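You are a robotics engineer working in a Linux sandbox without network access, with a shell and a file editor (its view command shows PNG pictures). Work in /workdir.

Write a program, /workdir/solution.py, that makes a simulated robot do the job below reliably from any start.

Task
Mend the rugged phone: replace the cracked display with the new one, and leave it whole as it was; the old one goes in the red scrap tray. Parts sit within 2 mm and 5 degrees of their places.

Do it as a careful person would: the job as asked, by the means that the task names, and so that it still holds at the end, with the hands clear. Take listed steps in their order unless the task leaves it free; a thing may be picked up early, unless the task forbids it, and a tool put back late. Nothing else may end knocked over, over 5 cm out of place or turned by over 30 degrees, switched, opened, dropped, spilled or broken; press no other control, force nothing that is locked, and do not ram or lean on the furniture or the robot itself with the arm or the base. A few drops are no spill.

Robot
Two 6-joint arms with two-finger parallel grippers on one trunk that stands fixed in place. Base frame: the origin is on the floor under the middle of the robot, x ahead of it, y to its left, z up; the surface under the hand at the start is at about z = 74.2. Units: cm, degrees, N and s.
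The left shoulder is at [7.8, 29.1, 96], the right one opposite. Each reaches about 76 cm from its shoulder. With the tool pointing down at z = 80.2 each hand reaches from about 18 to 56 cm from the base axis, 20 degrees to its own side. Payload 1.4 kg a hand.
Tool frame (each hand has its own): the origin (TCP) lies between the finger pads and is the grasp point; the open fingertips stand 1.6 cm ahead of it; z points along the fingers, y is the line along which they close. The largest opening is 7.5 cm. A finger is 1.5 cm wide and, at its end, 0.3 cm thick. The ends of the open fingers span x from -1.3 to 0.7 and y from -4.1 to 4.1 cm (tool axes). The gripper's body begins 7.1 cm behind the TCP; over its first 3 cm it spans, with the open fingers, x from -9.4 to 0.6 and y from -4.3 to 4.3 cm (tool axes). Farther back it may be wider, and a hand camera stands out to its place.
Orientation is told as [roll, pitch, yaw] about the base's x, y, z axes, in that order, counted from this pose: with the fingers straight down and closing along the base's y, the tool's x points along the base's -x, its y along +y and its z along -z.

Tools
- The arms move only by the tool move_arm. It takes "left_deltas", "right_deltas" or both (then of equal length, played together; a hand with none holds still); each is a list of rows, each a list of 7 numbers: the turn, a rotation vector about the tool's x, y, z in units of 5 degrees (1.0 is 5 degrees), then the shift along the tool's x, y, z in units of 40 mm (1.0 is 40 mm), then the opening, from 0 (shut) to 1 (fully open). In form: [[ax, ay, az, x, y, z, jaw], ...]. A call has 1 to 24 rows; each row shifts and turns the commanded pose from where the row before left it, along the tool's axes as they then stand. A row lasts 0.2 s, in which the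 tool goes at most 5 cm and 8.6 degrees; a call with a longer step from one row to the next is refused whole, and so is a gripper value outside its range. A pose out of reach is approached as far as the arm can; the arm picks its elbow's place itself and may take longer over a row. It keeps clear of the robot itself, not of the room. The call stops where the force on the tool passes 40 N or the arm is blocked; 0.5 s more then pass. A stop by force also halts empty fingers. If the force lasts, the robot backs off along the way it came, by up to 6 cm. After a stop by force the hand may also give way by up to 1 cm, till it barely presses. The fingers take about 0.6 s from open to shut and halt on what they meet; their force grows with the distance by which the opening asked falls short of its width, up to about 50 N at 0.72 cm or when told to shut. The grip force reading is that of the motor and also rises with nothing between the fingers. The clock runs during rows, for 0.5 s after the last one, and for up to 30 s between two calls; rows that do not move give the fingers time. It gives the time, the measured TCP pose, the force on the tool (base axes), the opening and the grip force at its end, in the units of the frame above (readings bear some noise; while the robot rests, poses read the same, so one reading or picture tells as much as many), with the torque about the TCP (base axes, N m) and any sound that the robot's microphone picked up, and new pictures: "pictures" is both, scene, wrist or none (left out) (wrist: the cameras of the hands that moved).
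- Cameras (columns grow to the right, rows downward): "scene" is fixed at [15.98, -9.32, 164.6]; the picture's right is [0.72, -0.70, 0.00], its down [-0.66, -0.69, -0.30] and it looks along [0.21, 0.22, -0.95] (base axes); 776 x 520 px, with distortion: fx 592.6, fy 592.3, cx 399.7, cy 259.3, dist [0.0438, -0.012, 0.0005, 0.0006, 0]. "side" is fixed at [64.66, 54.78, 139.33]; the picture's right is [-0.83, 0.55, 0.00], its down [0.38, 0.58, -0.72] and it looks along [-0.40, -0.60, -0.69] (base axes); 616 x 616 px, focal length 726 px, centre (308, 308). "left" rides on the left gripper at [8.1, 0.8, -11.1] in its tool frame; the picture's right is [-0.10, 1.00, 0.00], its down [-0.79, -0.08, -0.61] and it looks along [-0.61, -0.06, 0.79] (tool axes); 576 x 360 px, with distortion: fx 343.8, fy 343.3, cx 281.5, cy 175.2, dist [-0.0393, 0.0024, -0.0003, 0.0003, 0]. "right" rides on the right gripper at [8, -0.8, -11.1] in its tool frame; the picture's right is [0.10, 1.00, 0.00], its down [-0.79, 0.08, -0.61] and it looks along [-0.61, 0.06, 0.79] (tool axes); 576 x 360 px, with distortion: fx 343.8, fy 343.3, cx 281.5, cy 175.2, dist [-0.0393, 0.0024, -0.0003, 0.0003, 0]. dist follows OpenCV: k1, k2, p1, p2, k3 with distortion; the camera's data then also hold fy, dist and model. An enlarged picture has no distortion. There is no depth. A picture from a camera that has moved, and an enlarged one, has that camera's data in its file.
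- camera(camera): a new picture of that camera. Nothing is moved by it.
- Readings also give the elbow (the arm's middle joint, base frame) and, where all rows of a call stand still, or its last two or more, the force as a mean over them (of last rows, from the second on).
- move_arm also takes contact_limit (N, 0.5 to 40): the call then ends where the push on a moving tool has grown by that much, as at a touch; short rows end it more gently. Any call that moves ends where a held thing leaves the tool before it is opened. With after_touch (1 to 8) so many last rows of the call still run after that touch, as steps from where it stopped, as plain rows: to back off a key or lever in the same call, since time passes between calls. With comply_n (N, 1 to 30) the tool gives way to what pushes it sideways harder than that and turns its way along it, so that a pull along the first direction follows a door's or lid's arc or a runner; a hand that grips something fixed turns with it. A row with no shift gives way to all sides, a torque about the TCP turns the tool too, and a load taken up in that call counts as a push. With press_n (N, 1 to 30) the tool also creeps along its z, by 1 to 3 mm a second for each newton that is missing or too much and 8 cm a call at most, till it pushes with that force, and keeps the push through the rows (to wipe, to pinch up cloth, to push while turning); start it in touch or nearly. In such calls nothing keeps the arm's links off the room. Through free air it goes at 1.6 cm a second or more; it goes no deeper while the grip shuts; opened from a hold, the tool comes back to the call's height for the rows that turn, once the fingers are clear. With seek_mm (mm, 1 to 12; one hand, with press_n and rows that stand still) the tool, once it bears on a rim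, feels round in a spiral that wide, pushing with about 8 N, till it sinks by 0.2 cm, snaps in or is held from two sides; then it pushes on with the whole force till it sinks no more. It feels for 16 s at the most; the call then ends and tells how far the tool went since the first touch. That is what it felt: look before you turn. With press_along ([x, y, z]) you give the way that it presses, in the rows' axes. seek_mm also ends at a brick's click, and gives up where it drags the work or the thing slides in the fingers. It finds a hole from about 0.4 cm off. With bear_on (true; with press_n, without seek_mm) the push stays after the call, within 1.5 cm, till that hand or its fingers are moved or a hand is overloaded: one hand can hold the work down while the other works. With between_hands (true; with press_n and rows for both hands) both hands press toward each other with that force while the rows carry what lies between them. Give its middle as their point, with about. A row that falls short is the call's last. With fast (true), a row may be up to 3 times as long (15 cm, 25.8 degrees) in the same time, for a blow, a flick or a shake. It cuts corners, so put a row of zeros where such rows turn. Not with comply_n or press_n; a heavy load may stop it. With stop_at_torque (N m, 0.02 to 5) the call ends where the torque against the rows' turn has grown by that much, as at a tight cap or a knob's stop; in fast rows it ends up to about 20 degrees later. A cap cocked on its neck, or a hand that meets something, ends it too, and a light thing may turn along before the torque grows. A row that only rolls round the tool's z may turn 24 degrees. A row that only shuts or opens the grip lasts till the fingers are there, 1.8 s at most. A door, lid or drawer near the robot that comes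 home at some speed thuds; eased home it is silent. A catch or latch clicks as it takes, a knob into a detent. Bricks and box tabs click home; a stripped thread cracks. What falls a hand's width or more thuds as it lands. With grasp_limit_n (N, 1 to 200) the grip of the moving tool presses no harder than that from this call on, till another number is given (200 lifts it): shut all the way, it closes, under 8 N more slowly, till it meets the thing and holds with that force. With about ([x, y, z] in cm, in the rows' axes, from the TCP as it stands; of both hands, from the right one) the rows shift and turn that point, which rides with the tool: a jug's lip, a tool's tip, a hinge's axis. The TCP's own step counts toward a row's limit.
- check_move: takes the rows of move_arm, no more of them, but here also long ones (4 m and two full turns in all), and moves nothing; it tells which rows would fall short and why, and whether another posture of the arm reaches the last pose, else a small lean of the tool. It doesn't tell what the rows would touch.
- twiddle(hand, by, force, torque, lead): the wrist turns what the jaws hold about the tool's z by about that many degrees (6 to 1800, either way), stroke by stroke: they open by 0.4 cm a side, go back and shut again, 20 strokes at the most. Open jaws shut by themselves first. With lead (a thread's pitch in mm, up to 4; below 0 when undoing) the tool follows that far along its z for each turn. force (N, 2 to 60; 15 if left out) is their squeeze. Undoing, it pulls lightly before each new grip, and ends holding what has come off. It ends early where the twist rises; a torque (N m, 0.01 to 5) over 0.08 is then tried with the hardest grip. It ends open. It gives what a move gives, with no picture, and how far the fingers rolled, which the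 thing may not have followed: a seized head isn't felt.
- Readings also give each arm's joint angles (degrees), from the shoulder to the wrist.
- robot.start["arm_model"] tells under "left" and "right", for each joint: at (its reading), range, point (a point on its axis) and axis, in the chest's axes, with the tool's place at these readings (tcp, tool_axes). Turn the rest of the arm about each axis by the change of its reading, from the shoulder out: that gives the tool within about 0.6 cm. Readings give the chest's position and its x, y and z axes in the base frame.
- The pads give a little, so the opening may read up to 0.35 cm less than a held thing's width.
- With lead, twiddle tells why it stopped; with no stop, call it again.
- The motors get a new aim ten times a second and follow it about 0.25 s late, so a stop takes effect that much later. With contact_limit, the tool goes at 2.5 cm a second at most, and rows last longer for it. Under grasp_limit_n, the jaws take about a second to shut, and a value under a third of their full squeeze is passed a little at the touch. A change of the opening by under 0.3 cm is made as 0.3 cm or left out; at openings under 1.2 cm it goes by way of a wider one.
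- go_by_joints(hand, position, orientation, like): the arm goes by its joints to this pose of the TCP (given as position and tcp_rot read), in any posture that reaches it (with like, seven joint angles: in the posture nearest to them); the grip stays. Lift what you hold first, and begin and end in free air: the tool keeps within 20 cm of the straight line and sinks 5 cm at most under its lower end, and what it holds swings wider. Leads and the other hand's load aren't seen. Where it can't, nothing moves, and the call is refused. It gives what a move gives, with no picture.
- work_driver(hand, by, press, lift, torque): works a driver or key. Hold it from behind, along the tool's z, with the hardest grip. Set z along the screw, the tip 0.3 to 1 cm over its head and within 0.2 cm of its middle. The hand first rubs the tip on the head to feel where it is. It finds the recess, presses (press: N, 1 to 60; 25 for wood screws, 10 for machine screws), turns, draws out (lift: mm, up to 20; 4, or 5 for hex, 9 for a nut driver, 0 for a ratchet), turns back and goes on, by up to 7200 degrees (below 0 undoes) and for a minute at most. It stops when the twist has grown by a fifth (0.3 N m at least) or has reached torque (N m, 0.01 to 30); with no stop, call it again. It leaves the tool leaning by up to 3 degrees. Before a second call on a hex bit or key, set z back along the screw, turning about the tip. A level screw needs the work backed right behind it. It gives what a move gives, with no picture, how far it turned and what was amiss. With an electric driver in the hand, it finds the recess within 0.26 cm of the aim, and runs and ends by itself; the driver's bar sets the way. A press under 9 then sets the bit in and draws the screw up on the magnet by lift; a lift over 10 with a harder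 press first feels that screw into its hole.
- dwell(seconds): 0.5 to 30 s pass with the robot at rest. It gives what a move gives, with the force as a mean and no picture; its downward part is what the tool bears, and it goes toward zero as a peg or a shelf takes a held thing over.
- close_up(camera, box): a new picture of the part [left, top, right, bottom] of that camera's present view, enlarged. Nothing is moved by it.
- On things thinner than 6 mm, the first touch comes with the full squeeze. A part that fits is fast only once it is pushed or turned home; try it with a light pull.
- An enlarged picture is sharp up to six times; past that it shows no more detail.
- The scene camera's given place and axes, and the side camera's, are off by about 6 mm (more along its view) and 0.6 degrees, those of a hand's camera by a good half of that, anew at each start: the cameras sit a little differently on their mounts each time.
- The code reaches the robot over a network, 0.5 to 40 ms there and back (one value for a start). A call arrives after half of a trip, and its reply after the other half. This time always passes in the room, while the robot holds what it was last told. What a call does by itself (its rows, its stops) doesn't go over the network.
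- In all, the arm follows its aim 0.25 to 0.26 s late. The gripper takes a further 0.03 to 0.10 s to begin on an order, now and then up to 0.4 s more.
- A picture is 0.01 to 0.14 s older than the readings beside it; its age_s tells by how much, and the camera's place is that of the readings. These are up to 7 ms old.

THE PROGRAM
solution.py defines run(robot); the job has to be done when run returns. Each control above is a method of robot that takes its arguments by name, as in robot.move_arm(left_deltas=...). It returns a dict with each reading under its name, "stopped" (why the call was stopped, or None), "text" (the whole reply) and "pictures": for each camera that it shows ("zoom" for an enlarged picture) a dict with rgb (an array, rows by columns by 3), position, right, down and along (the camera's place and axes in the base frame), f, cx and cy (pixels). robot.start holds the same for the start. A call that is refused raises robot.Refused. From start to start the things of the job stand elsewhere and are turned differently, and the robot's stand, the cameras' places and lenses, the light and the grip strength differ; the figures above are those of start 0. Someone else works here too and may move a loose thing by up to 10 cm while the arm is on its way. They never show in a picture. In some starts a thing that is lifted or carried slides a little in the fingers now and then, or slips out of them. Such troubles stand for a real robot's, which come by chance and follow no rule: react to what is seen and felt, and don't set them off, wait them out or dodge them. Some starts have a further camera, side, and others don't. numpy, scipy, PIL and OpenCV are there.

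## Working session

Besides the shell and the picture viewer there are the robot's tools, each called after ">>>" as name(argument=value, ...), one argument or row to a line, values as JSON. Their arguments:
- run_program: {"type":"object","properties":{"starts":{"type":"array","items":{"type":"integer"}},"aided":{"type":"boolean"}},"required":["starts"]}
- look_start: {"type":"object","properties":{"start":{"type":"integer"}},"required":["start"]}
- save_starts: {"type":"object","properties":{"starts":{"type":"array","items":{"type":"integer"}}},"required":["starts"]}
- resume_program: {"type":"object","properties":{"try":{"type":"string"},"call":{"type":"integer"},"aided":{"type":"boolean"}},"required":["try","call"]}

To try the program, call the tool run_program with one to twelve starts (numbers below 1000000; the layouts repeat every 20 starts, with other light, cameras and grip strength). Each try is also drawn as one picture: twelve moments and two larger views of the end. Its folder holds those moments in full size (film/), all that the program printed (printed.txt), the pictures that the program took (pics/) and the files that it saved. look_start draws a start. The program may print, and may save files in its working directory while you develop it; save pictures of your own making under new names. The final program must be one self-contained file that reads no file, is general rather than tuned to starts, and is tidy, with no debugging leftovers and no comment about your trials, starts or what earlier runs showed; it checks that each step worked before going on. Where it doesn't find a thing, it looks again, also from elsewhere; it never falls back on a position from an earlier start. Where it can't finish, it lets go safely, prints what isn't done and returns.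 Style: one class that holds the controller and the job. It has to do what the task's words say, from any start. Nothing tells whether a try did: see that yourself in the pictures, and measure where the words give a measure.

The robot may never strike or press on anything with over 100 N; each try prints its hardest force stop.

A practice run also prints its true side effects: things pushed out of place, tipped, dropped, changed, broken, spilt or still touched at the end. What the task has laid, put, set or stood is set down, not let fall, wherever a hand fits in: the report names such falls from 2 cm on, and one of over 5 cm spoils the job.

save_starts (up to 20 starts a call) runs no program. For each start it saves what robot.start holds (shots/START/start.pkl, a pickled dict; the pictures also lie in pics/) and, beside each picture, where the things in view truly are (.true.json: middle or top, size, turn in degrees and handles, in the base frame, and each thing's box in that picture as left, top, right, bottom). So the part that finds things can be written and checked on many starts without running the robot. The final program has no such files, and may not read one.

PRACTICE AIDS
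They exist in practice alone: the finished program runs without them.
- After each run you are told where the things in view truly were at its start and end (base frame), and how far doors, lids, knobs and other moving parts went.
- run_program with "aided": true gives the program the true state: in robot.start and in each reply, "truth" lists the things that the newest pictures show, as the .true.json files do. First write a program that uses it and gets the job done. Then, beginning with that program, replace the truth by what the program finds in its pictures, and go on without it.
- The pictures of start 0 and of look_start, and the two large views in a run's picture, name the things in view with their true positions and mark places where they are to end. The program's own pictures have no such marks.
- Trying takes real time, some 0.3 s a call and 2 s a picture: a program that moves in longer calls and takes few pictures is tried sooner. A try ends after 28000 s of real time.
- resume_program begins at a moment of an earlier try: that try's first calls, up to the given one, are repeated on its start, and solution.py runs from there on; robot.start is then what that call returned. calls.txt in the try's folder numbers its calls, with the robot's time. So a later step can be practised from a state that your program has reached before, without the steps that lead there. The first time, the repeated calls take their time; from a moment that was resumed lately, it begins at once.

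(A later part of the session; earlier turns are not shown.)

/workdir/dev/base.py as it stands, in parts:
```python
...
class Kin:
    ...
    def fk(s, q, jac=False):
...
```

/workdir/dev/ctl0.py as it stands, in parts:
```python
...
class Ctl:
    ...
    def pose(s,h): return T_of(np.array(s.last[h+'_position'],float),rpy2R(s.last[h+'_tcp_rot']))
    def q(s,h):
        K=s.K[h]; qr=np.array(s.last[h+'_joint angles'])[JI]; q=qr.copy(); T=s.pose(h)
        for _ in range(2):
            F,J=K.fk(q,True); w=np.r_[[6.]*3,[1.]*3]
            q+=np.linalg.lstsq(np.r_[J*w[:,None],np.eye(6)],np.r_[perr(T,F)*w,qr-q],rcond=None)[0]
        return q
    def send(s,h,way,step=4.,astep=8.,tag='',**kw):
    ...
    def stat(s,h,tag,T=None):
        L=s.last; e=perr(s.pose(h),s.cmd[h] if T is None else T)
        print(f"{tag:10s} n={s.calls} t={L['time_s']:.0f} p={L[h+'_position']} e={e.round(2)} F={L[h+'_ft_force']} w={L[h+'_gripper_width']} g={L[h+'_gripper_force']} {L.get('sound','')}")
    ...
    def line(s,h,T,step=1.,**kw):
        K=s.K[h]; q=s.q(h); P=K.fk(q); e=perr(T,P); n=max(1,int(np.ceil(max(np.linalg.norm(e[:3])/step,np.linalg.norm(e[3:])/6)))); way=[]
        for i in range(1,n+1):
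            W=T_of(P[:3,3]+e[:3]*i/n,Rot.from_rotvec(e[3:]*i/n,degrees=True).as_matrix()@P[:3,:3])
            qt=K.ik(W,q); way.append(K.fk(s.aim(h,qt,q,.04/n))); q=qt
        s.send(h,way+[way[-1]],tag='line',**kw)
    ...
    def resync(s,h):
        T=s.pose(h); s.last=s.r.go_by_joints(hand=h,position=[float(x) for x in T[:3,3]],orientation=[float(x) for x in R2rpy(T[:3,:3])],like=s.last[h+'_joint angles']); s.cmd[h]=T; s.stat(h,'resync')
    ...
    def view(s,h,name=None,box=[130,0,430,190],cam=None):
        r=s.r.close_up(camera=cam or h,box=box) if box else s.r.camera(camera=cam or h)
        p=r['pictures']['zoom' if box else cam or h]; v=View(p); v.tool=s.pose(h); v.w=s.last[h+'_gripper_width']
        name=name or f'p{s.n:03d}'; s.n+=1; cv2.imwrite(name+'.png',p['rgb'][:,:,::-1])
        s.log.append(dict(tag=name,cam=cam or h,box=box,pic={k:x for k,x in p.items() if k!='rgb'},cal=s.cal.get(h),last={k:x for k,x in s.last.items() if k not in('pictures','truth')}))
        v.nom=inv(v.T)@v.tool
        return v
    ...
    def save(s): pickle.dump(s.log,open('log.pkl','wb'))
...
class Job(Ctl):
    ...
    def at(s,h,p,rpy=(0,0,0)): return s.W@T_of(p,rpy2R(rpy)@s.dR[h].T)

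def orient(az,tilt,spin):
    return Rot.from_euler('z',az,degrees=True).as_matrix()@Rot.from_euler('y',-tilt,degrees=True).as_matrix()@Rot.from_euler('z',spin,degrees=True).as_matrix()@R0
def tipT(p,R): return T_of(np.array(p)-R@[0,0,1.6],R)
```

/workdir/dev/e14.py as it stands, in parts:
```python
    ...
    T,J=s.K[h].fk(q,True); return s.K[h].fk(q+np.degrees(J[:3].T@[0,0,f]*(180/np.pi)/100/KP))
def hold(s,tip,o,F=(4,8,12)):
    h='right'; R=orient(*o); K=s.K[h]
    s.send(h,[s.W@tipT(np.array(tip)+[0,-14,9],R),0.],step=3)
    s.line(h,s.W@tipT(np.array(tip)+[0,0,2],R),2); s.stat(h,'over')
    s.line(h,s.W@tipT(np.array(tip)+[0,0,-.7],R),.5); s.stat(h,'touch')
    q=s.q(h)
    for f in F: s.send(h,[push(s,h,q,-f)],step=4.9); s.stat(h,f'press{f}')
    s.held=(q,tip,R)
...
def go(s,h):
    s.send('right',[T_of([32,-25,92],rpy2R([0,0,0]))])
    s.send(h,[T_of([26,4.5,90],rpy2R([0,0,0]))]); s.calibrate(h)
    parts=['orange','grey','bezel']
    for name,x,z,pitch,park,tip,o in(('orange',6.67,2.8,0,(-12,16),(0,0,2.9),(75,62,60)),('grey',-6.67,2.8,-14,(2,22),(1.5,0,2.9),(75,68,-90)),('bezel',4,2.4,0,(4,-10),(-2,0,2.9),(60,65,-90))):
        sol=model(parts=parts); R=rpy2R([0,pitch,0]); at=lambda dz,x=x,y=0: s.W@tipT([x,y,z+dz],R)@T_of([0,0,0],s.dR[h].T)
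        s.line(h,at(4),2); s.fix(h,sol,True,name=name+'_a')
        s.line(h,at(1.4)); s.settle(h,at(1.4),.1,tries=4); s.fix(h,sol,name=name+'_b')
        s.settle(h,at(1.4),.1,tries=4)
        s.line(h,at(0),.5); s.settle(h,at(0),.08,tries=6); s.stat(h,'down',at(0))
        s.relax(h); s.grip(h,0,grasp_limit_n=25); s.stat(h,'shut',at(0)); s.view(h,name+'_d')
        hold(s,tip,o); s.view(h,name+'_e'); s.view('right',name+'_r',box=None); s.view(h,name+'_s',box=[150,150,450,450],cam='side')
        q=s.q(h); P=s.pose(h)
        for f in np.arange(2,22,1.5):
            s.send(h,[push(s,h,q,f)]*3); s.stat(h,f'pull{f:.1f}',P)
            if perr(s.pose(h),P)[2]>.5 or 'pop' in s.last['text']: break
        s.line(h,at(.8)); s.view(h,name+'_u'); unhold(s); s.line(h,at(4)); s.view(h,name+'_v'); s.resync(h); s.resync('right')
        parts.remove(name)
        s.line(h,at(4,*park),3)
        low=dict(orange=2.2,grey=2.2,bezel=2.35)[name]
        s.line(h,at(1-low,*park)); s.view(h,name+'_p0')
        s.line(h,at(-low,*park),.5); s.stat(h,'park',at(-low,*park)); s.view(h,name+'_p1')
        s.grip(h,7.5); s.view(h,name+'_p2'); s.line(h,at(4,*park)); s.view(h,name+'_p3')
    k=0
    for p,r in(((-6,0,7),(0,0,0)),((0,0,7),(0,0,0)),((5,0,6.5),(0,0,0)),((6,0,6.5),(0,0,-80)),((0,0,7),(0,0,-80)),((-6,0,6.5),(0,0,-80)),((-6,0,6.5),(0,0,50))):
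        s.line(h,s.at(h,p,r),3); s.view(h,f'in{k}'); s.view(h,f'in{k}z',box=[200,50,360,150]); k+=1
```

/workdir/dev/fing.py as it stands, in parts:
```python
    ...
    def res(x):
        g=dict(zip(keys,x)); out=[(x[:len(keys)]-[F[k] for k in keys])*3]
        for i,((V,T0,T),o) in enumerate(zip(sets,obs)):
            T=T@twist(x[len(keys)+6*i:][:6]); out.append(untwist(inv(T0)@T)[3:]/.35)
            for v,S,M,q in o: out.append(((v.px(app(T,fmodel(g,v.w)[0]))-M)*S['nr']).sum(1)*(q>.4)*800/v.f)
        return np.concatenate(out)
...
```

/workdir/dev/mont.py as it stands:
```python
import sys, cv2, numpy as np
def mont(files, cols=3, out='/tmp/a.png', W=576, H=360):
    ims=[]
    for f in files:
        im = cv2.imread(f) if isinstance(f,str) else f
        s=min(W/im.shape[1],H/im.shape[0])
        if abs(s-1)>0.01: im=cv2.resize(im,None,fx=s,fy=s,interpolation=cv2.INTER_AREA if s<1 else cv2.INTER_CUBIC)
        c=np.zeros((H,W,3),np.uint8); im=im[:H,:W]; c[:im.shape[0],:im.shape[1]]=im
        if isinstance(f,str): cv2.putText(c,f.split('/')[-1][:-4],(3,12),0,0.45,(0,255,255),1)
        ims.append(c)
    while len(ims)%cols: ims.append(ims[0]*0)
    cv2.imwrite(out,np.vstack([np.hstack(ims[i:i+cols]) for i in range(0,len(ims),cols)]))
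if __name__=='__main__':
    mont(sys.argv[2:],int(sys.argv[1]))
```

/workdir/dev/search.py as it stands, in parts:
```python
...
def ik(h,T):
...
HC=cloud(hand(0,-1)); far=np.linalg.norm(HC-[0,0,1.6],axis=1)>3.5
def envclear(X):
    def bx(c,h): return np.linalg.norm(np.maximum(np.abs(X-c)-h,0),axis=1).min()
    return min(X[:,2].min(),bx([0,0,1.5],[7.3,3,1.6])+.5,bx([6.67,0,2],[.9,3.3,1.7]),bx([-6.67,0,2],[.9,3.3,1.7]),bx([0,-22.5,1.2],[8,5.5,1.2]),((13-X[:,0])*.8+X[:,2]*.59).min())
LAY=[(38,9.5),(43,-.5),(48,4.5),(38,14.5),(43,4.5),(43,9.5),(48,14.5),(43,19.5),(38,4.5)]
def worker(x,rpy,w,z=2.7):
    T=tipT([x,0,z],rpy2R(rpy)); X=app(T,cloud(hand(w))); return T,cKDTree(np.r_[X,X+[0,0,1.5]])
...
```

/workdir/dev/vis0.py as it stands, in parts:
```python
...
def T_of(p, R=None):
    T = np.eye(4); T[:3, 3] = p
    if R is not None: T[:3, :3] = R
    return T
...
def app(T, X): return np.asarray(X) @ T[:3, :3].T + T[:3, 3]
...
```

>>> run_program(
  starts=[15],
)

```text
start 15: the program ran to its end; ended at 195 s after 186 calls; force stops 0; side effects: none; picture: runs/014_start15/film.png
truly, at the start (base frame, cm): rugged phone body middle [38.0, 4.5, 76.3], turned -90.0 degrees; new display middle [38.8, 16.9, 75.5], turned -63.0 degrees; phone bezel middle [38.0, 4.5, 77.0], turned -90.0 degrees; orange bumper middle [44.6, 4.5, 77.1], turned -90.0 degrees; grey bumper middle [31.4, 4.5, 77.1], turned -90.0 degrees; cracked display middle [38.0, 4.5, 76.8], turned -90.0 degrees; scrap top [38.0, -18.0, 74.6], turned -90.0 degrees; red scrap tray middle [38.0, -18.0, 75.4], turned -90.0 degrees; purple cloth middle [36.8, -43.2, 75.5], its own corners [[40.0, -36.5, 74.2], [33.7, -41.9, 74.1], [31.2, -53.6, 74.1], [47.6, -42.1, 74.1]],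 25% lying open; screen rest middle [38.8, 16.9, 74.7], turned -66.0 degrees; leaflet middle [69.7, 0.6, 87.5], turned -88.0 degrees
truly, at the end (base frame, cm): rugged phone body middle [24.0, 17.8, 74.9], turned -86.0 degrees; new display middle [38.8, 16.9, 75.5], turned -63.0 degrees; phone bezel middle [24.0, 17.8, 75.6], turned -86.0 degrees; orange bumper middle [25.6, 21.1, 76.1], turned -94.0 degrees; grey bumper middle [17.3, 17.4, 75.9], turned -86.0 degrees; cracked display middle [24.0, 17.8, 75.4], turned -86.0 degrees; scrap top [38.0, -18.0, 74.6], turned -90.0 degrees; screen rest middle [38.8, 16.9, 74.7], turned -66.0 degrees; red scrap tray middle [38.0, -18.0, 75.4], turned -90.0 degrees; purple cloth middle [36.8, -43.2, 75.5], its own corners [[40.0, -36.5, 74.2], [33.7, -41.9, 74.1], [31.2, -53.6, 74.1], [47.6, -42.1, 74.1]], 25% lying open; leaflet middle [69.7, 0.6, 87.5], turned -88.0 degrees
0.5, -2.3] w=0.0 g=11.2 
pull9.5    n=75 t=106 p=[31.5, 4.33, 79.04] e=[ 0.37 -0.39  0.58 -0.89 -0.89 -0.11] F=[0.1, 0.2, -1.9] w=0.0 g=11.0 
resync     n=80 t=115 p=[31.08, 4.78, 82.47] e=[-0.04  0.06 -0.02  0.2   0.2   0.05] F=[-0.1, -0.2, 0.4] w=0.0 g=10.5 
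resync     n=80 t=116 p=[31.58, -24.75, 91.05] e=[ 0.02  0.05  0.    0.1  -0.   -0.  ] F=[0.6, 0.8, 0.4] w=0.0 g=41.6 
park       n=83 t=121 p=[39.92, 26.68, 76.06] e=[-0.14 -0.   -0.19  0.14  0.33  0.14] F=[1.1, -1.9, 1.5] w=0.0 g=10.9 
   locate good 102 of 273
   W [37.75  4.74 74.31] -0.71 dR [ 0.94 -1.38 -0.02] tool [ 4.61 -0.14  7.68]
   locate good 64 of 222
   W [38.    4.75 74.35] -0.86 dR [ 0.31 -1.32 -0.02] tool [3.84 0.06 5.32]
down       n=99 t=141 p=[42.09, 4.64, 78.47] e=[ 0.09 -0.05  0.12 -0.02 -0.22 -0.12] F=[0.7, -0.1, 0.1] w=7.49 g=0.0 
shut       n=101 t=146 p=[42.13, 4.58, 78.54] e=[ 0.13 -0.11  0.19 -0.12 -0.32 -0.12] F=[0.3, 0.1, -0.3] w=0.0 g=13.3 
over       n=103 t=151 p=[35.2, 3.75, 79.79] e=[-0.31 -0.29  0.14 -0.73  0.23  0.87] F=[-1.9, -2.2, 2.7] w=0.0 g=41.3 
touch      n=104 t=153 p=[35.46, 3.54, 76.99] e=[-0.65  0.1   0.09 -0.89  0.35  1.27] F=[-2.0, -1.4, 3.3] w=0.0 g=41.3 
press4     n=105 t=154 p=[34.97, 3.12, 75.94] e=[ 0.61  0.71  1.51  2.57 -1.83  0.37] F=[-0.4, 1.0, 0.9] w=0.0 g=41.5 
press8     n=106 t=154 p=[34.67, 2.87, 75.28] e=[ 1.61  1.74  3.27  5.59 -4.63  0.51] F=[-0.4, -0.1, 6.0] w=0.0 g=41.5 
press12    n=107 t=155 p=[34.67, 2.76, 75.18] e=[ 3.09  3.04  5.43  9.8  -8.59  0.62] F=[-0.9, -0.8, 11.8] w=0.0 g=41.1 
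pull2.0    n=108 t=156 p=[42.14, 4.59, 78.59] e=[-0.01  0.03  0.01  0.    0.1  -0.  ] F=[0.3, -0.5, -0.3] w=0.0 g=12.9 
pull3.5    n=109 t=157 p=[41.99, 4.67, 78.64] e=[-0.16  0.11  0.06  0.11  0.4  -0.  ] F=[0.9, -0.4, -1.4] w=0.0 g=13.0 
pull5.0    n=110 t=158 p=[41.89, 4.77, 78.79] e=[-0.26  0.21  0.21  0.41  0.79  0.09] F=[-1.6, 0.4, -1.7] w=0.0 g=13.1 
pull6.5    n=111 t=160 p=[41.81, 4.73, 78.95] e=[-0.34  0.17  0.37  0.42  0.99 -0.01] F=[-1.6, 1.0, -1.8] w=0.0 g=12.9 
pull8.0    n=112 t=161 p=[41.76, 4.69, 79.1] e=[-0.39  0.13  0.52  0.22  1.2   0.09] F=[-0.6, 0.0, -1.8] w=0.0 g=13.4 
resync     n=117 t=170 p=[42.01, 4.59, 82.04] e=[ 0.01  0.03 -0.07  0.1  -0.   -0.  ] F=[0.4, 0.2, -0.3] w=0.0 g=12.9 
resync     n=117 t=171 p=[31.7, -24.85, 91.92] e=[ 0.05  0.06 -0.01  0.1  -0.1   0.  ] F=[0.0, -0.4, -0.2] w=0.0 g=41.3 
park       n=120 t=176 p=[41.88, -5.24, 77.03] e=[ 0.04  0.07  1.03 -1.14 -1.3  -0.21] F=[-0.6, 0.0, 1.1] w=0.0 g=13.5
```

```bash
cd /workdir/runs/014_start15; head -44 printed.txt | cut -c1-200;  rm -f /tmp/a.png; python3 ../../dev/mont.py 3 orange_[dersuv].png orange_p[13].png grey_s.png
```

```text
cal [ 0.18 -0.24 -0.15  0.24 -0.01 -0.05] 0.2
   locate good 165 of 180
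   W [38.13  4.99 74.25] -0.6 dR [ 0.75 -1.44 -0.01] tool [ 6.63 -0.33  8.42]
   locate good 161 of 212
   W [38.18  4.85 74.27] -0.67 dR [ 0.52 -2.77 -0.03] tool [6.81 0.03 5.97]
down       n=19 t=24 p=[44.65, 4.95, 78.51] e=[-0.2   0.17 -0.16  0.28  0.22 -0.03] F=[1.5, -1.3, 0.2] w=7.49 g=0.1 
shut       n=21 t=26 p=[44.69, 4.8, 78.5] e=[-0.16  0.02 -0.17 -0.12  0.23 -0.01] F=[4.3, -2.0, 0.8] w=6.55 g=21.3 
over       n=23 t=34 p=[37.6, 3.54, 79.68] e=[-0.43 -0.5   0.03 -0.76  0.32  0.63] F=[-0.2, -1.4, 2.2] w=0.0 g=41.4 
touch      n=24 t=35 p=[37.89, 3.44, 77.05] e=[-0.43 -0.19  0.09 -0.99  0.01  0.29] F=[-2.2, -1.0, 3.2] w=0.0 g=41.5 
press4     n=25 t=36 p=[37.81, 3.41, 76.94] e=[ 1.44  1.49  2.7   3.97 -5.32  1.01] F=[-0.4, 0.1, 2.8] w=0.0 g=41.9 
press8     n=26 t=37 p=[37.72, 3.33, 76.81] e=[  3.08   3.1    5.14   8.03 -10.47   1.89] F=[0.2, 1.0, 6.7] w=0.0 g=41.4 
STOPPED stopped in row 1 (right hand): the arm was blocked; the commanded pose is now the measured one
press12    n=27 t=38 p=[37.81, 3.35, 76.95] e=[0. 0. 0. 0. 0. 0.] F=[0.1, 1.0, 1.3] w=0.0 g=41.4 
pull2.0    n=28 t=39 p=[44.66, 4.8, 78.53] e=[-0.02  0.01  0.04  0.    0.    0.  ] F=[2.1, -1.3, -1.6] w=6.55 g=21.2 
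pull3.5    n=29 t=40 p=[44.61, 4.76, 78.56] e=[-0.07 -0.03  0.07  0.    0.1  -0.1 ] F=[2.8, -1.5, -3.1] w=6.55 g=21.5 
pull5.0    n=30 t=41 p=[44.64, 4.81, 78.6] e=[-0.04  0.02  0.11  0.    0.2   0.  ] F=[-0.1, 0.7, -3.6] w=6.55 g=20.9 
pull6.5    n=31 t=42 p=[44.63, 4.79, 78.64] e=[-0.05  0.    0.15 -0.1   0.1   0.01] F=[5.6, -2.8, -4.0] w=6.55 g=21.2 
pull8.0    n=32 t=43 p=[44.62, 4.8, 78.63] e=[-0.06  0.01  0.14 -0.1   0.2   0.01] F=[0.7, 0.1, -4.6] w=6.55 g=21.5 
pull9.5    n=33 t=44 p=[44.61, 4.79, 78.68] e=[-0.07  0.    0.19 -0.1   0.1   0.01] F=[5.4, -2.8, -4.7] w=6.55 g=22.0 
pull11.0   n=34 t=46 p=[44.63, 4.8, 78.73] e=[-0.05  0.01  0.24 -0.1   0.2   0.01] F=[-1.1, 0.5, -6.1] w=6.55 g=21.3 
pull12.5   n=35 t=47 p=[44.63, 4.76, 78.89] e=[-0.05 -0.03  0.4  -0.1   0.1   0.01] F=[0.9, -0.7, -5.8] w=6.55 g=21.0 
pull14.0   n=36 t=48 p=[44.61, 4.73, 79.25] e=[-0.07 -0.06  0.76  0.    0.2  -0.1 ] F=[-0.1, 0.6, -6.6] w=6.55 g=21.5 
resync     n=41 t=58 p=[45.06, 4.66, 81.43] e=[ 0.18  0.01 -0.13 -0.11 -0.4   0.1 ] F=[-0.3, 0.2, -1.9] w=6.55 g=21.9 
resync     n=41 t=59 p=[31.65, -24.79, 92.04] e=[ 0.    0.04 -0.01  0.   -0.1   0.1 ] F=[-0.9, 0.0, 0.1] w=0.0 g=41.5 
   HEARD pop, pop
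stops so far: 1
park       n=44 t=64 p=[25.85, 21.17, 77.79] e=[-0.52  0.18  1.32 -0.01  1.73  0.19] F=[-0.8, 1.0, 22.0] w=6.55 g=21.2 
   locate good 147 of 375
   W [38.1   4.73 74.13] -0.77 dR [ 1.16 -1.02 -0.24] tool [-6.98  0.2   8.31]
   locate good 118 of 287
   W [38.12  4.71 74.1 ] -0.86 dR [ 1.   -0.97 -0.26] tool [-6.98  0.04  5.88]
down       n=61 t=85 p=[31.12, 4.77, 78.43] e=[ 0.05 -0.05 -0.02 -0.06 -0.17  0.1 ] F=[2.1, -1.4, 0.3] w=7.49 g=0.1 
shut       n=63 t=90 p=[31.13, 4.75, 78.44] e=[ 0.06 -0.07 -0.01 -0.06 -0.17  0.1 ] F=[0.5, -0.8, -0.6] w=0.0 g=11.2 
over       n=65 t=95 p=[39.04, 3.42, 79.4] e=[-0.42 -0.34  0.2  -0.63  0.33  0.62] F=[-1.2, -1.6, 3.0] w=0.0 g=41.5 
touch      n=66 t=97 p=[39.36, 3.29, 76.71] e=[-0.34  0.13  0.07 -0.88 -0.19  0.24] F=[-2.0, -1.3, 3.4] w=0.0 g=41.2 
press4     n=67 t=98 p=[39.19, 3.18, 76.15] e=[ 0.65  0.65  1.59  2.2  -2.35  0.54] F=[0.2, 0.0, 1.1] w=0.0 g=41.6 
press8     n=68 t=99 p=[39.06, 2.89, 75.49] e=[ 1.48  1.22  3.02  4.46 -4.44  0.84] F=[-0.3, -0.2, 6.9] w=0.0 g=41.5 
press12    n=69 t=99 p=[38.98, 2.92, 75.38] e=[ 2.51  2.2   4.93  7.78 -7.51  1.58] F=[0.8, 0.2, 9.3] w=0.0 g=41.4 
pull2.0    n=70 t=100 p=[31.14, 4.71, 78.48] e=[ 0.01 -0.01  0.02  0.    0.    0.  ] F=[0.4, -0.1, -1.5] w=0.0 g=11.3 
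pull3.5    n=71 t=102 p=[31.15, 4.69, 78.49] e=[ 0.02 -0.03  0.03 -0.1  -0.1  -0.02] F=[0.4, 1.0, -0.9] w=0.0 g=10.8 
pull5.0    n=72 t=103 p=[31.16, 4.7, 78.51] e=[ 0.03 -0.02  0.05 -0.1  -0.1  -0.02] F=[0.2, 0.6, -1.4] w=0.0 g=11.5 
pull6.5    n=73 t=104 p=[31.18, 4.68, 78.54] e=[ 0.05 -0.04  0.08 -0.1  -0.1  -0.02] F=[0.1, 0.7, -1.4] w=0.0 g=11.0 
pull8.0    n=74 t=105 p=[31.3, 4.54, 78.65] e=[ 0.17 -0.18  0.19 -0.3  -0.39 -0.07] F=[-0.1, 0.5, -2.3] w=0.0 g=11.2 
pull9.5    n=75 t=106 p=[31.5, 4.33, 79.04] e=[ 0.37 -0.39  0.58 -0.89 -0.89 -0.11] F=[0.1, 0.2, -1.9] w=0.0 g=11.0 
```

View /tmp/a.png

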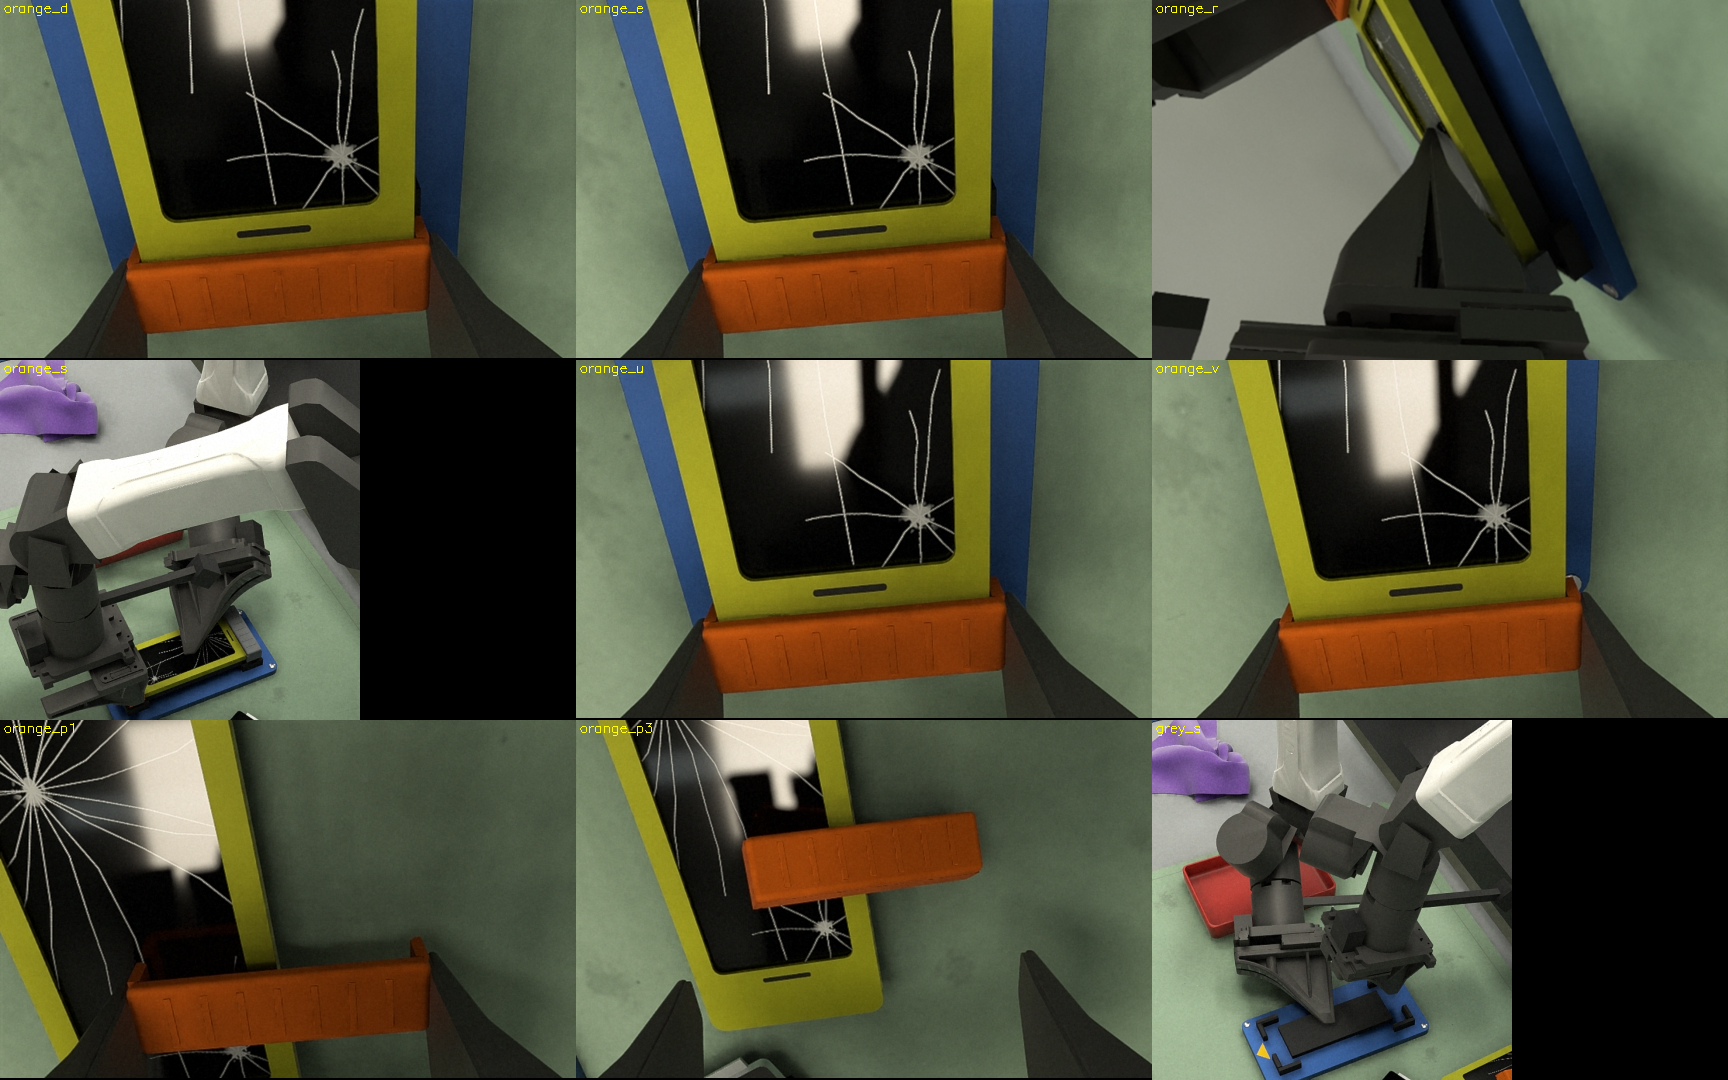

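```bash
cd /workdir; cat > dev/e15.py <<'EOF'
KP=np.array([80,80,80,10,10,10.])
def run(robot):
    s=Job(robot); s.dR={k:np.eye(3) for k in s.K}; s.W=T_of([38,4.5,74.2])
    try: go(s)
    finally: s.save()
def push(s,h,q,f):
    T,J=s.K[h].fk(q,True); return q+np.degrees(J[:3].T@[0,0,f]*(180/np.pi)/100/KP)
def go(s):
    h='right'; K=s.K[h]; tip=np.array([0,.8,2.9])
    for o in ((75,62,60),(60,45,75),(75,68,-90),(60,55,-90),(45,30,-45)):
      for mode in(0,1):
        R=orient(*o); print('==',o,mode)
        s.send(h,[s.W@tipT(tip+[0,-6,9],R),0.],step=3); s.resync(h)
        s.line(h,s.W@tipT(tip+[0,0,2],R),2)
        s.line(h,s.W@tipT(tip+[0,0,-.7],R),.5); s.stat(h,'touch'); q=s.q(h); P=s.pose(h); print(q.round(0))
        if mode==0:
            for f in range(4,27,2):
                qc=push(s,h,q,-f); C=K.fk(qc); s.send(h,[C],step=4.9)
                if s.last['stopped']: print('blocked at',f,'lag',np.linalg.norm(C[:3,3]-P[:3,3]).round(1),(qc-q).round(1)); break
                L=s.last; last=(f,np.linalg.norm(C[:3,3]-s.pose(h)[:3,3]).round(1),(qc-s.q(h)).round(1),L['right_ft_force'])
            print('last',last)
            if not s.last['stopped']: s.send(h,[K.fk(q)],step=2)
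        else:
            for f in (10,18):
                s.last=s.r.move_arm(right_deltas=[[0,0,0,0,0,0,0]]*12,press_n=f,press_along=[float(x) for x in s.pose(h)[:3,:3].T@[0,0,-1]],bear_on=True)
                s.stat(h,f'press{f}',P); print('    ',s.last['text'].split('chest axes')[1][55:].strip())
                s.last=s.r.dwell(seconds=2); s.stat(h,'dwell',P)
            s.cmd[h]=s.pose(h)
        s.send(h,[T_of([0,0,5])@s.pose(h)],step=1); s.stat(h,'up')
EOF
(cat dev/base.py dev/vis0.py dev/ctl0.py dev/e15.py) > solution.py
```

```text
(no output)
```

>>> run_program(
  starts=[15],
)

```text
start 15: the program ran to its end; ended at 161 s after 109 calls; force stops 0; side effects: rp cracked is still touched; picture: runs/015_start15/film.png
truly, at the start (base frame, cm): rugged phone body middle [38.0, 4.5, 76.3], turned -90.0 degrees; new display middle [38.8, 16.9, 75.5], turned -63.0 degrees; phone bezel middle [38.0, 4.5, 77.0], turned -90.0 degrees; orange bumper middle [44.6, 4.5, 77.1], turned -90.0 degrees; grey bumper middle [31.4, 4.5, 77.1], turned -90.0 degrees; cracked display middle [38.0, 4.5, 76.8], turned -90.0 degrees; scrap top [38.0, -18.0, 74.6], turned -90.0 degrees; red scrap tray middle [38.0, -18.0, 75.4], turned -90.0 degrees; purple cloth middle [36.8, -43.2, 75.5], its own corners [[40.0, -36.5, 74.2], [33.7, -41.9, 74.1], [31.2, -53.6, 74.1], [47.6, -42.1, 74.1]], 25% lying open; screen rest middle [38.8, 16.9, 74.7], turned -66.0 degrees; leaflet middle [69.7, 0.6, 87.5], turned -88.0 degrees
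truly, at the end (base frame, cm): rugged phone body middle [38.0, 4.5, 76.3], turned -90.0 degrees; new display middle [38.8, 16.9, 75.5], turned -63.0 degrees; phone bezel middle [38.0, 4.5, 77.0], turned -90.0 degrees; orange bumper middle [44.7, 4.5, 77.1], turned -90.0 degrees; grey bumper middle [31.4, 4.5, 77.1], turned -90.0 degrees; cracked display middle [38.1, 4.5, 76.8], turned -90.0 degrees; scrap top [38.0, -18.0, 74.6], turned -90.0 degrees; screen rest middle [38.8, 16.9, 74.7], turned -66.0 degrees; red scrap tray middle [38.0, -18.0, 75.4], turned -90.0 degrees; leaflet middle [69.7, 0.6, 87.5], turned -88.0 degrees
0.6, -0.5, 0.1] w=0.0 g=42.0 
touch      n=58 t=115 p=[37.48, 4.12, 77.25] e=[-0.79  0.03  0.25 -0.54  0.43  1.03] F=[-2.5, -2.1, 3.0] w=0.0 g=41.3 
[ 35.  44. 130. -45.  70.  75.]
press10    n=58 t=118 p=[38.29, 5.07, 76.74] e=[ 0.81  0.95 -0.51  5.05 -3.25  1.01] F=[-6.5, -7.6, 11.5] w=0.0 g=41.8 
     .0002, 1.0]]
stops so far: 4
dwell      n=58 t=120 p=[38.27, 5.12, 76.7] e=[ 0.79  1.   -0.55  5.68 -3.36  1.4 ] F=[-7.0, -10.0, 11.8] w=0.0 g=41.8 
press18    n=58 t=123 p=[41.32, 5.3, 76.35] e=[ 3.84  1.18 -0.9  10.75 -9.81 -2.35] F=[-7.3, -11.6, 19.8] w=0.0 g=41.3 
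     .0003, 1.0]]
heard: pop
stops so far: 4
dwell      n=58 t=126 p=[41.32, 5.31, 76.34] e=[ 3.84  1.19 -0.91 11.08 -9.65 -2.28] F=[-7.5, -12.3, 20.7] w=0.0 g=41.3 
up         n=59 t=127 p=[41.27, 5.23, 76.69] e=[-0.05 -0.08 -4.65 -4.87  4.41 -1.11] F=[2.8, -2.2, 2.7] w=0.0 g=41.6 
== (45, 30, -45) 0
resync     n=60 t=130 p=[35.71, -1.08, 80.42] e=[-0.13 -0.21 -0.06 -0.49  0.31  0.01] F=[-0.5, 0.4, 0.0] w=0.0 g=41.8 
touch      n=62 t=133 p=[37.41, 4.47, 78.15] e=[ 0.06  0.66  1.71  0.93 -0.58  1.27] F=[-1.1, -0.6, 6.3] w=0.0 g=41.5 
[ 44.  38. 106.   7.  89.  44.]
STOPPED stopped in row 1 (right hand): the arm was blocked (hand on something outside); the commanded pose is now the measured one
blocked at 26 lag 15.4 [ 0.   8.3  5.3 13.5  4.2 -2.3]
last (24, np.float64(13.3), array([-0.1,  7.4,  4.3, 11.7,  3.2, -1.4]), [-1.6, -2.0, 23.2])
up         n=75 t=144 p=[36.6, 3.74, 80.85] e=[-0.75 -0.75 -2.26 -2.05  1.93  0.03] F=[0.7, -0.8, -1.6] w=0.0 g=41.7 
== (45, 30, -45) 1
resync     n=76 t=146 p=[37.45, -1.09, 86.43] e=[-0.17 -0.03 -0.16 -0.17  0.21  0.33] F=[-1.9, -0.9, 0.8] w=0.0 g=41.7 
touch      n=78 t=149 p=[37.24, 4.54, 78.17] e=[ 0.19  0.47  1.66  0.29 -1.12  0.88] F=[-1.3, -1.4, 5.6] w=0.0 g=41.8 
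[ 44.  38. 106.   7.  89.  44.]
press10    n=78 t=152 p=[37.26, 4.55, 78.1] e=[ 0.02  0.01 -0.07  0.3   0.18  0.  ] F=[-2.9, -5.7, 12.0] w=0.0 g=41.5 
     .0001, 1.0]]
stops so far: 5
dwell      n=78 t=154 p=[37.27, 4.56, 78.09] e=[ 0.03  0.02 -0.08  0.39  0.17  0.04] F=[-3.2, -5.3, 11.1] w=0.0 g=41.7 
press18    n=78 t=157 p=[37.21, 4.63, 78.03] e=[-0.03  0.09 -0.14  1.09  0.73  0.27] F=[-6.9, -9.3, 19.1] w=0.0 g=41.4 
     .0003, 1.0]]
stops so far: 5
dwell      n=78 t=160 p=[37.22, 4.63, 78.03] e=[-0.02  0.09 -0.14  1.28  0.81  0.34] F=[-6.3, -9.0, 21.0] w=0.0 g=41.5 
up         n=79 t=161 p=[37.11, 4.28, 78.28] e=[-0.11 -0.35 -4.75 -0.83  0.36 -0.59] F=[1.3, 1.1, -1.6] w=0.0 g=41.7
```

```bash
cd /workdir; grep -v resync runs/015_start15/printed.txt | cut -c1-190 | head -48
```

```text
== (75, 62, 60) 0
touch      n=3 t=9 p=[37.67, 3.87, 77.04] e=[-0.51 -0.21  0.11 -0.9   0.43 -0.06] F=[-0.8, -1.3, 2.7] w=0.0 g=41.4 
[ 42.  43. 136. -56.  61. -77.]
STOPPED stopped in row 1 (right hand): the arm was blocked; the commanded pose is now the measured one
blocked at 12 lag 10.6 [ 0.   3.8  2.2 13.5  1.6  2.3]
last (10, np.float64(8.4), array([ 0. ,  3.2,  1.8, 10.2,  1.1,  2.4]), [-0.5, -0.3, 8.4])
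up         n=9 t=15 p=[37.84, 4.15, 81.65] e=[ 0.23  0.23 -0.33  0.03 -0.13  0.16] F=[2.5, 1.3, -1.3] w=0.0 g=41.8 
== (75, 62, 60) 1
touch      n=12 t=20 p=[37.65, 3.98, 77.04] e=[-0.5  -0.09  0.15 -1.06  0.05  0.27] F=[-1.5, -0.8, 2.0] w=0.0 g=41.4 
[ 42.  43. 136. -56.  61. -77.]
press10    n=12 t=23 p=[38.83, 5.24, 76.61] e=[ 1.18  1.26 -0.43  5.22 -4.97  0.79] F=[-5.3, -6.2, 9.3] w=0.0 g=41.6 
     .0002, 1.0]]
stops so far: 1
dwell      n=12 t=26 p=[38.85, 5.31, 76.53] e=[ 1.2   1.33 -0.51  6.1  -5.85  0.85] F=[-7.5, -9.3, 12.0] w=0.0 g=41.7 
press18    n=12 t=28 p=[39.46, 5.85, 76.62] e=[  1.81   1.87  -0.42   9.88 -10.44   1.15] F=[-11.2, -10.8, 18.6] w=0.0 g=41.2 
     .0002, 1.0]]
stops so far: 1
dwell      n=12 t=31 p=[39.55, 5.9, 76.63] e=[  1.9    1.92  -0.41  10.67 -11.66   1.22] F=[-11.0, -12.6, 21.2] w=0.0 g=41.1 
   HEARD pop
stops so far: 1
up         n=13 t=32 p=[39.68, 5.98, 76.9] e=[ 0.13  0.08 -4.73 -4.91  5.58  0.07] F=[-1.0, 0.2, 1.6] w=0.0 g=41.6 
== (60, 45, 75) 0
   HEARD snap
stops so far: 1
touch      n=16 t=38 p=[37.56, 4.07, 77.42] e=[-0.75 -0.28  0.07 -0.47  1.41  0.16] F=[-2.4, -0.9, 0.9] w=0.0 g=42.1 
[ 50.  36. 128. -28.  83. -82.]
STOPPED stopped in row 1 (right hand): the arm was blocked; the commanded pose is now the measured one
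blocked at 10 lag 8.3 [ 0.   3.2  2.1  9.4 -1.   1.7]
last (8, np.float64(6.4), array([-0.1,  2.5,  1.5,  7.1, -0.7,  1.6]), [1.5, 1.5, 5.0])
up         n=21 t=43 p=[37.04, 3.62, 81.0] e=[-0.42 -0.45 -1.36 -1.03  0.77  0.14] F=[-0.6, -0.7, -2.8] w=0.0 g=41.8 
== (60, 45, 75) 1
touch      n=24 t=49 p=[37.39, 4.14, 77.39] e=[ 0.29  0.6   1.1   0.53 -0.59 -0.29] F=[0.1, 0.0, 2.3] w=0.0 g=41.7 
[ 50.  36. 129. -28.  83. -82.]
press10    n=24 t=52 p=[38.38, 5.17, 77.12] e=[ 0.99  1.03 -0.27  3.79 -3.6   0.15] F=[-3.6, -3.2, 9.7] w=0.0 g=41.6 
     .0001, 1.0]]
stops so far: 2
dwell      n=24 t=54 p=[38.61, 5.42, 77.05] e=[ 1.22  1.28 -0.34  4.78 -4.55  0.2 ] F=[-5.2, -5.1, 11.0] w=0.0 g=41.2 
press18    n=24 t=57 p=[38.94, 5.79, 76.87] e=[ 1.55  1.65 -0.52  6.38 -6.49  0.39] F=[-12.1, -13.1, 20.6] w=0.0 g=41.8 
     .0004, 1.0]]
stops so far: 2
dwell      n=24 t=59 p=[38.95, 5.79, 76.87] e=[ 1.56  1.65 -0.52  6.38 -6.49  0.39] F=[-13.0, -13.1, 21.5] w=0.0 g=41.2 
up         n=25 t=61 p=[38.37, 4.69, 77.27] e=[-0.58 -1.1  -4.6  -4.58  3.89 -0.18] F=[-1.0, 0.0, -0.2] w=0.0 g=41.4 
== (75, 68, -90) 0
touch      n=28 t=70 p=[37.96, 3.86, 76.98] e=[-0.51  0.13  0.4  -0.26  0.22  1.06] F=[-1.5, -0.3, 3.4] w=0.0 g=41.5 
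[ 29.  55. 123. -58.  49.  69.]
STOPPED stopped in row 1 (right hand): the arm was blocked; the commanded pose is now the measured one
blocked at 26 lag 16.1 [ 0.   7.9  3.9 20.8 10.6 -6.1]
last (24, np.float64(13.9), array([-0.1,  6.9,  2.9, 19. ,  9. , -5. ]), [-0.6, -1.5, 22.8])
```

```bash
cd /workdir; sed -e 's/(-12,16),(0,0,2.9),(75,62,60)/(-12,16),(0,0.6,2.9),(35,48,-80)/; s/(1.5,0,2.9),(75,68,-90)/(1.5,0.8,2.9),(75,68,-90)/; s/(-2,0,2.9),(60,65,-90)/(-2,0.8,2.9),(60,60,-90)/; s/F=(4,8,12)/F=(4,8,12,15)/; s/\[0,0,-.7\]/[0,0,-1.1]/; s/np.arange(2,22,1.5)/np.arange(6,30,1.5)/' dev/e14.py > dev/e16.py
python3 - <<'EOF'
s=open('/workdir/dev/e16.py').read()
s=s.replace("        s.line(h,at(.8));","        if 'pop' not in s.last['text']: s.view(h,name+'_u'); print('no pop'); return\n        s.line(h,at(.8));")
s=s.replace("s.stat(h,f'pull{f:.1f}',P)","s.stat(h,f'pull{f:.1f}',P); print('         ',s.last['right_position'],s.last['right_ft_force'])")
open('/workdir/dev/e16.py','w').write(s)
EOF
(cat dev/base.py dev/vis0.py dev/ctl0.py dev/e16.py) > solution.py
```

```text
(no output)
```

>>> run_program(
  starts=[15],
)

```text
start 15: the program ran to its end; ended at 46 s after 43 calls; force stops 0; side effects: rp cracked is still touched; rp orange is still touched; picture: runs/016_start15/film.png
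truly, at the start (base frame, cm): rugged phone body middle [38.0, 4.5, 76.3], turned -90.0 degrees; new display middle [38.8, 16.9, 75.5], turned -63.0 degrees; phone bezel middle [38.0, 4.5, 77.0], turned -90.0 degrees; orange bumper middle [44.6, 4.5, 77.1], turned -90.0 degrees; grey bumper middle [31.4, 4.5, 77.1], turned -90.0 degrees; cracked display middle [38.0, 4.5, 76.8], turned -90.0 degrees; scrap top [38.0, -18.0, 74.6], turned -90.0 degrees; red scrap tray middle [38.0, -18.0, 75.4], turned -90.0 degrees; purple cloth middle [36.8, -43.2, 75.5], its own corners [[40.0, -36.5, 74.2], [33.7, -41.9, 74.1], [31.2, -53.6, 74.1], [47.6, -42.1, 74.1]], 25% lying open; screen rest middle [38.8, 16.9, 74.7], turned -66.0 degrees; leaflet middle [69.7, 0.6, 87.5], turned -88.0 degrees
truly, at the end (base frame, cm): rugged phone body middle [38.1, 4.5, 76.5], turned -90.0 degrees; new display middle [38.8, 16.9, 75.5], turned -63.0 degrees; phone bezel middle [38.0, 4.5, 77.1], turned -90.0 degrees; orange bumper middle [44.7, 4.5, 77.5], turned -90.0 degrees; grey bumper middle [31.4, 4.5, 77.1], turned -90.0 degrees; cracked display middle [38.1, 4.5, 77.0], turned -90.0 degrees; scrap top [38.0, -18.0, 74.6], turned -90.0 degrees; screen rest middle [38.8, 16.9, 74.7], turned -66.0 degrees; red scrap tray middle [38.0, -18.0, 75.4], turned -90.0 degrees; leaflet middle [69.7, 0.6, 87.5], turned -88.0 degrees
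cal [ 0.21 -0.21 -0.14  0.23 -0.   -0.06] 0.17
   locate good 168 of 181
   W [38.12  4.99 74.22] -0.61 dR [ 0.75 -1.39 -0.02] tool [ 6.63 -0.3   8.53]
   locate good 149 of 215
   W [38.13  4.85 74.27] -0.66 dR [ 0.37 -1.91 -0.02] tool [6.69 0.11 5.9 ]
down       n=21 t=26 p=[44.8, 4.72, 78.74] e=[ 0.   -0.06  0.07 -0.07 -0.11 -0.03] F=[-1.7, 1.4, -0.5] w=7.49 g=0.0 
shut       n=23 t=28 p=[44.79, 4.69, 78.74] e=[-0.01 -0.09  0.07 -0.07 -0.21 -0.13] F=[3.7, -1.7, 0.3] w=6.55 g=20.4 
over       n=25 t=34 p=[36.87, 4.69, 80.01] e=[-0.55 -0.73 -0.07 -1.    0.65  1.1 ] F=[-1.4, -3.0, 2.1] w=0.0 g=41.9 
touch      n=26 t=36 p=[37.37, 4.74, 77.23] e=[-0.69 -0.04  0.3  -0.6   0.22  1.38] F=[-3.5, -2.4, 2.7] w=0.0 g=41.7 
press4     n=27 t=37 p=[37.32, 4.67, 77.14] e=[ 1.52  1.66  2.54  4.67 -4.01 -0.11] F=[0.5, 0.6, 2.1] w=0.0 g=41.4 
press8     n=28 t=38 p=[37.2, 4.61, 77.03] e=[ 3.11  3.49  4.81  9.35 -7.82 -0.22] F=[0.8, 1.1, 5.1] w=0.0 g=41.5 
STOPPED stopped in row 1 (right hand): the arm was blocked; the commanded pose is now the measured one
press12    n=29 t=39 p=[37.28, 4.77, 77.14] e=[0. 0. 0. 0. 0. 0.] F=[-0.5, -0.2, 1.0] w=0.0 g=41.5 
STOPPED stopped in row 3 (right hand): the arm was blocked; the commanded pose is now the measured one
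press15    n=30 t=40 p=[37.3, 4.7, 77.13] e=[0. 0. 0. 0. 0. 0.] F=[0.2, -0.5, 1.0] w=0.0 g=41.7 
pull6.0    n=31 t=41 p=[44.68, 4.69, 78.82] e=[-0.1  -0.02  0.1  -0.1   0.2   0.  ] F=[4.1, -2.7, -3.2] w=6.55 g=20.9 
          [37.32, 4.73, 77.17] [0.2, 1.3, 0.4]
pull7.5    n=32 t=42 p=[44.69, 4.73, 78.86] e=[-0.09  0.02  0.14 -0.1   0.2   0.  ] F=[2.1, -2.1, -4.8] w=6.55 g=21.1 
          [37.33, 4.73, 77.18] [0.4, 0.3, 0.8]
pull9.0    n=33 t=44 p=[44.68, 4.68, 78.89] e=[-0.1  -0.03  0.17 -0.1   0.3  -0.1 ] F=[-1.4, 0.9, -4.5] w=6.55 g=21.2 
          [37.31, 4.73, 77.2] [1.1, 0.5, 1.3]
pull10.5   n=34 t=45 p=[44.73, 4.76, 78.94] e=[-0.05  0.05  0.22 -0.1   0.2   0.  ] F=[2.5, -1.1, -6.5] w=6.55 g=21.4 
          [37.31, 4.73, 77.2] [0.5, -0.1, 1.3]
pull12.0   n=35 t=46 p=[44.72, 4.71, 79.26] e=[-0.06  0.    0.54 -0.1   0.3   0.  ] F=[2.7, -1.7, -5.4] w=6.55 g=20.9 
          [37.38, 4.8, 77.29] [0.9, -0.3, 1.3]
no pop
```

```bash
cd /workdir/dev; cat > search2.py <<'EOF'
from search import *
KP=np.array([80,80,80,10,10,10.])
def fmax(q,t=.25):
    T,J=KK['right'].fk(q,True); Jr=J[:3]*180/np.pi/100; C=Jr@np.diag(1/KP)@Jr.T*100; best=0
    for a in np.arange(8)*np.pi/4:
        f=np.array([t*np.cos(a),t*np.sin(a),-1]); c=np.linalg.norm(C@f)-np.linalg.norm(f)/2.5
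        best=max(best,min(4./max(c,1e-3),35))
    return best
if __name__=='__main__':
  for o in((75,62,60),(60,45,75),(75,68,-90),(45,30,-45),(35,48,-80)):
    q=ik('right',T_of([38,4.5,74.2],np.eye(3))@tipT([0,0,2.95],orient(*o)))[0]; print(o,q,fmax(q,0),fmax(q))
  for name,x,pitch,w,tips in(('orange',6.67,0,6.8,(0,2,4)),('orange',6.67,-15,6.8,(0,2,4)),('grey',-6.67,-14,6.8,(-2,0,1,2)),('bezel',4,-10,6.2,(-4,-2,0))):
    Tw,tree=worker(x,(0,pitch,0),w); res=[]
    for tx in tips:
      for az in range(0,181,15):
        for tilt in(25,35,45,55,65,72):
          for spin in range(-180,180,15):
            T=tipT([tx,0,2.95],orient(az,tilt,spin)); X=app(T,HC); e=envclear(X[far])
            if e<1.3: continue
            d=tree.query(X[::2],distance_upper_bound=6)[0].min()
            if d<1.2: continue
            ms=[];fs=[]
            for L in LAY[:3]+LAY[6:]:
                b=ik('right',T_of([*L,74.2],np.eye(3))@T); ms.append(b[1] if b else -99)
                if ms[-1]<3: break
                fs.append(fmax(b[0]))
            if min(ms)>=3: res.append((min(fs),min(d,6),e,tx,az,tilt,spin,min(ms),max(fs)))
    res.sort(reverse=True); print(name,pitch,len(res))
    for tx in tips:
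        for r in [r for r in res if r[3]==tx][:4]: print('   ',np.array(r))
EOF
time python3 search2.py
```

```text
(75, 62, 60) [ 40.6  40.8 137.6 -55.6  60.1 -77.8] 8.33737096196066 13.061945954110886
(60, 45, 75) [ 49.6  33.6 130.3 -28.4  82.7 -82.4] 9.027420255042019 16.99500449730544
(75, 68, -90) [ 28.1  52.6 125.6 -57.5  47.4  68.2] 22.295800771473587 35
(45, 30, -45) [ 43.1  36.4 107.6   5.9  89.1  43.4] 17.851669129485856 35
(35, 48, -80) [ 44.6  34.8 133.4 -35.8  97.1  86.5] 8.545395165142237 14.913946332455108
orange 0 51
    [14.8  1.7  1.8  0.  15.  45.  75.  41.  35. ]
    [14.   2.3  1.4  0.  15.  45.  90.  44.2 35. ]
    [  13.4    1.3    1.9    0.    45.    25.  -105.     8.5   35. ]
    [11.7  1.9  1.8  0.  30.  45.  75.  50.6 35. ]
    [10.1  1.5  1.5  2.  30.  45.  90.  39.5 26.1]
    [  9.7   1.3   1.9   2.   30.   35.  -90.   10.1  22.3]
    [  8.7   1.5   1.9   2.   30.   45.  -60.   41.7  17.7]
    [  8.6   1.3   1.8   2.   15.   45.  -75.   11.4  16.8]
    [  8.1   1.3   1.8   4.   15.   45.  -75.   13.   15.2]
    [ 7.9  1.2  1.8  4.  75.  45.  75.   7.  16.9]
    [ 7.4  1.9  1.5  4.  60.  45.  90.   8.8 13.2]
    [  7.4   1.6   1.5   4.   30.   45.  -90.   13.   13.5]
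orange -15 5
    [ 10.2   1.2   1.9   0.   30.   35.  -90.    8.6  24.8]
    [  8.2   1.2   1.5   0.   45.   45.  -90.   24.3  21.1]
    [  8.1   1.2   1.5   0.   30.   45.  -90.   10.2  15.6]
    [ 7.1  1.6  1.3  0.  75.  55.  75.  13.1 15.6]
    [  7.7   1.4   1.5   2.   30.   45.  -90.   11.6  14.5]
grey -14 0
bezel -10 3
    [  14.9    1.3    1.6   -4.    45.    25.  -105.     5.3   35. ]
    [  8.1   1.6   1.5   0.   30.   45.  -90.   10.2  15.6]
    [ 7.1  1.3  1.3  0.  75.  55.  75.  13.1 15.6]
real	0m21.398s
user	0m21.470s
sys	0m0.064s
```

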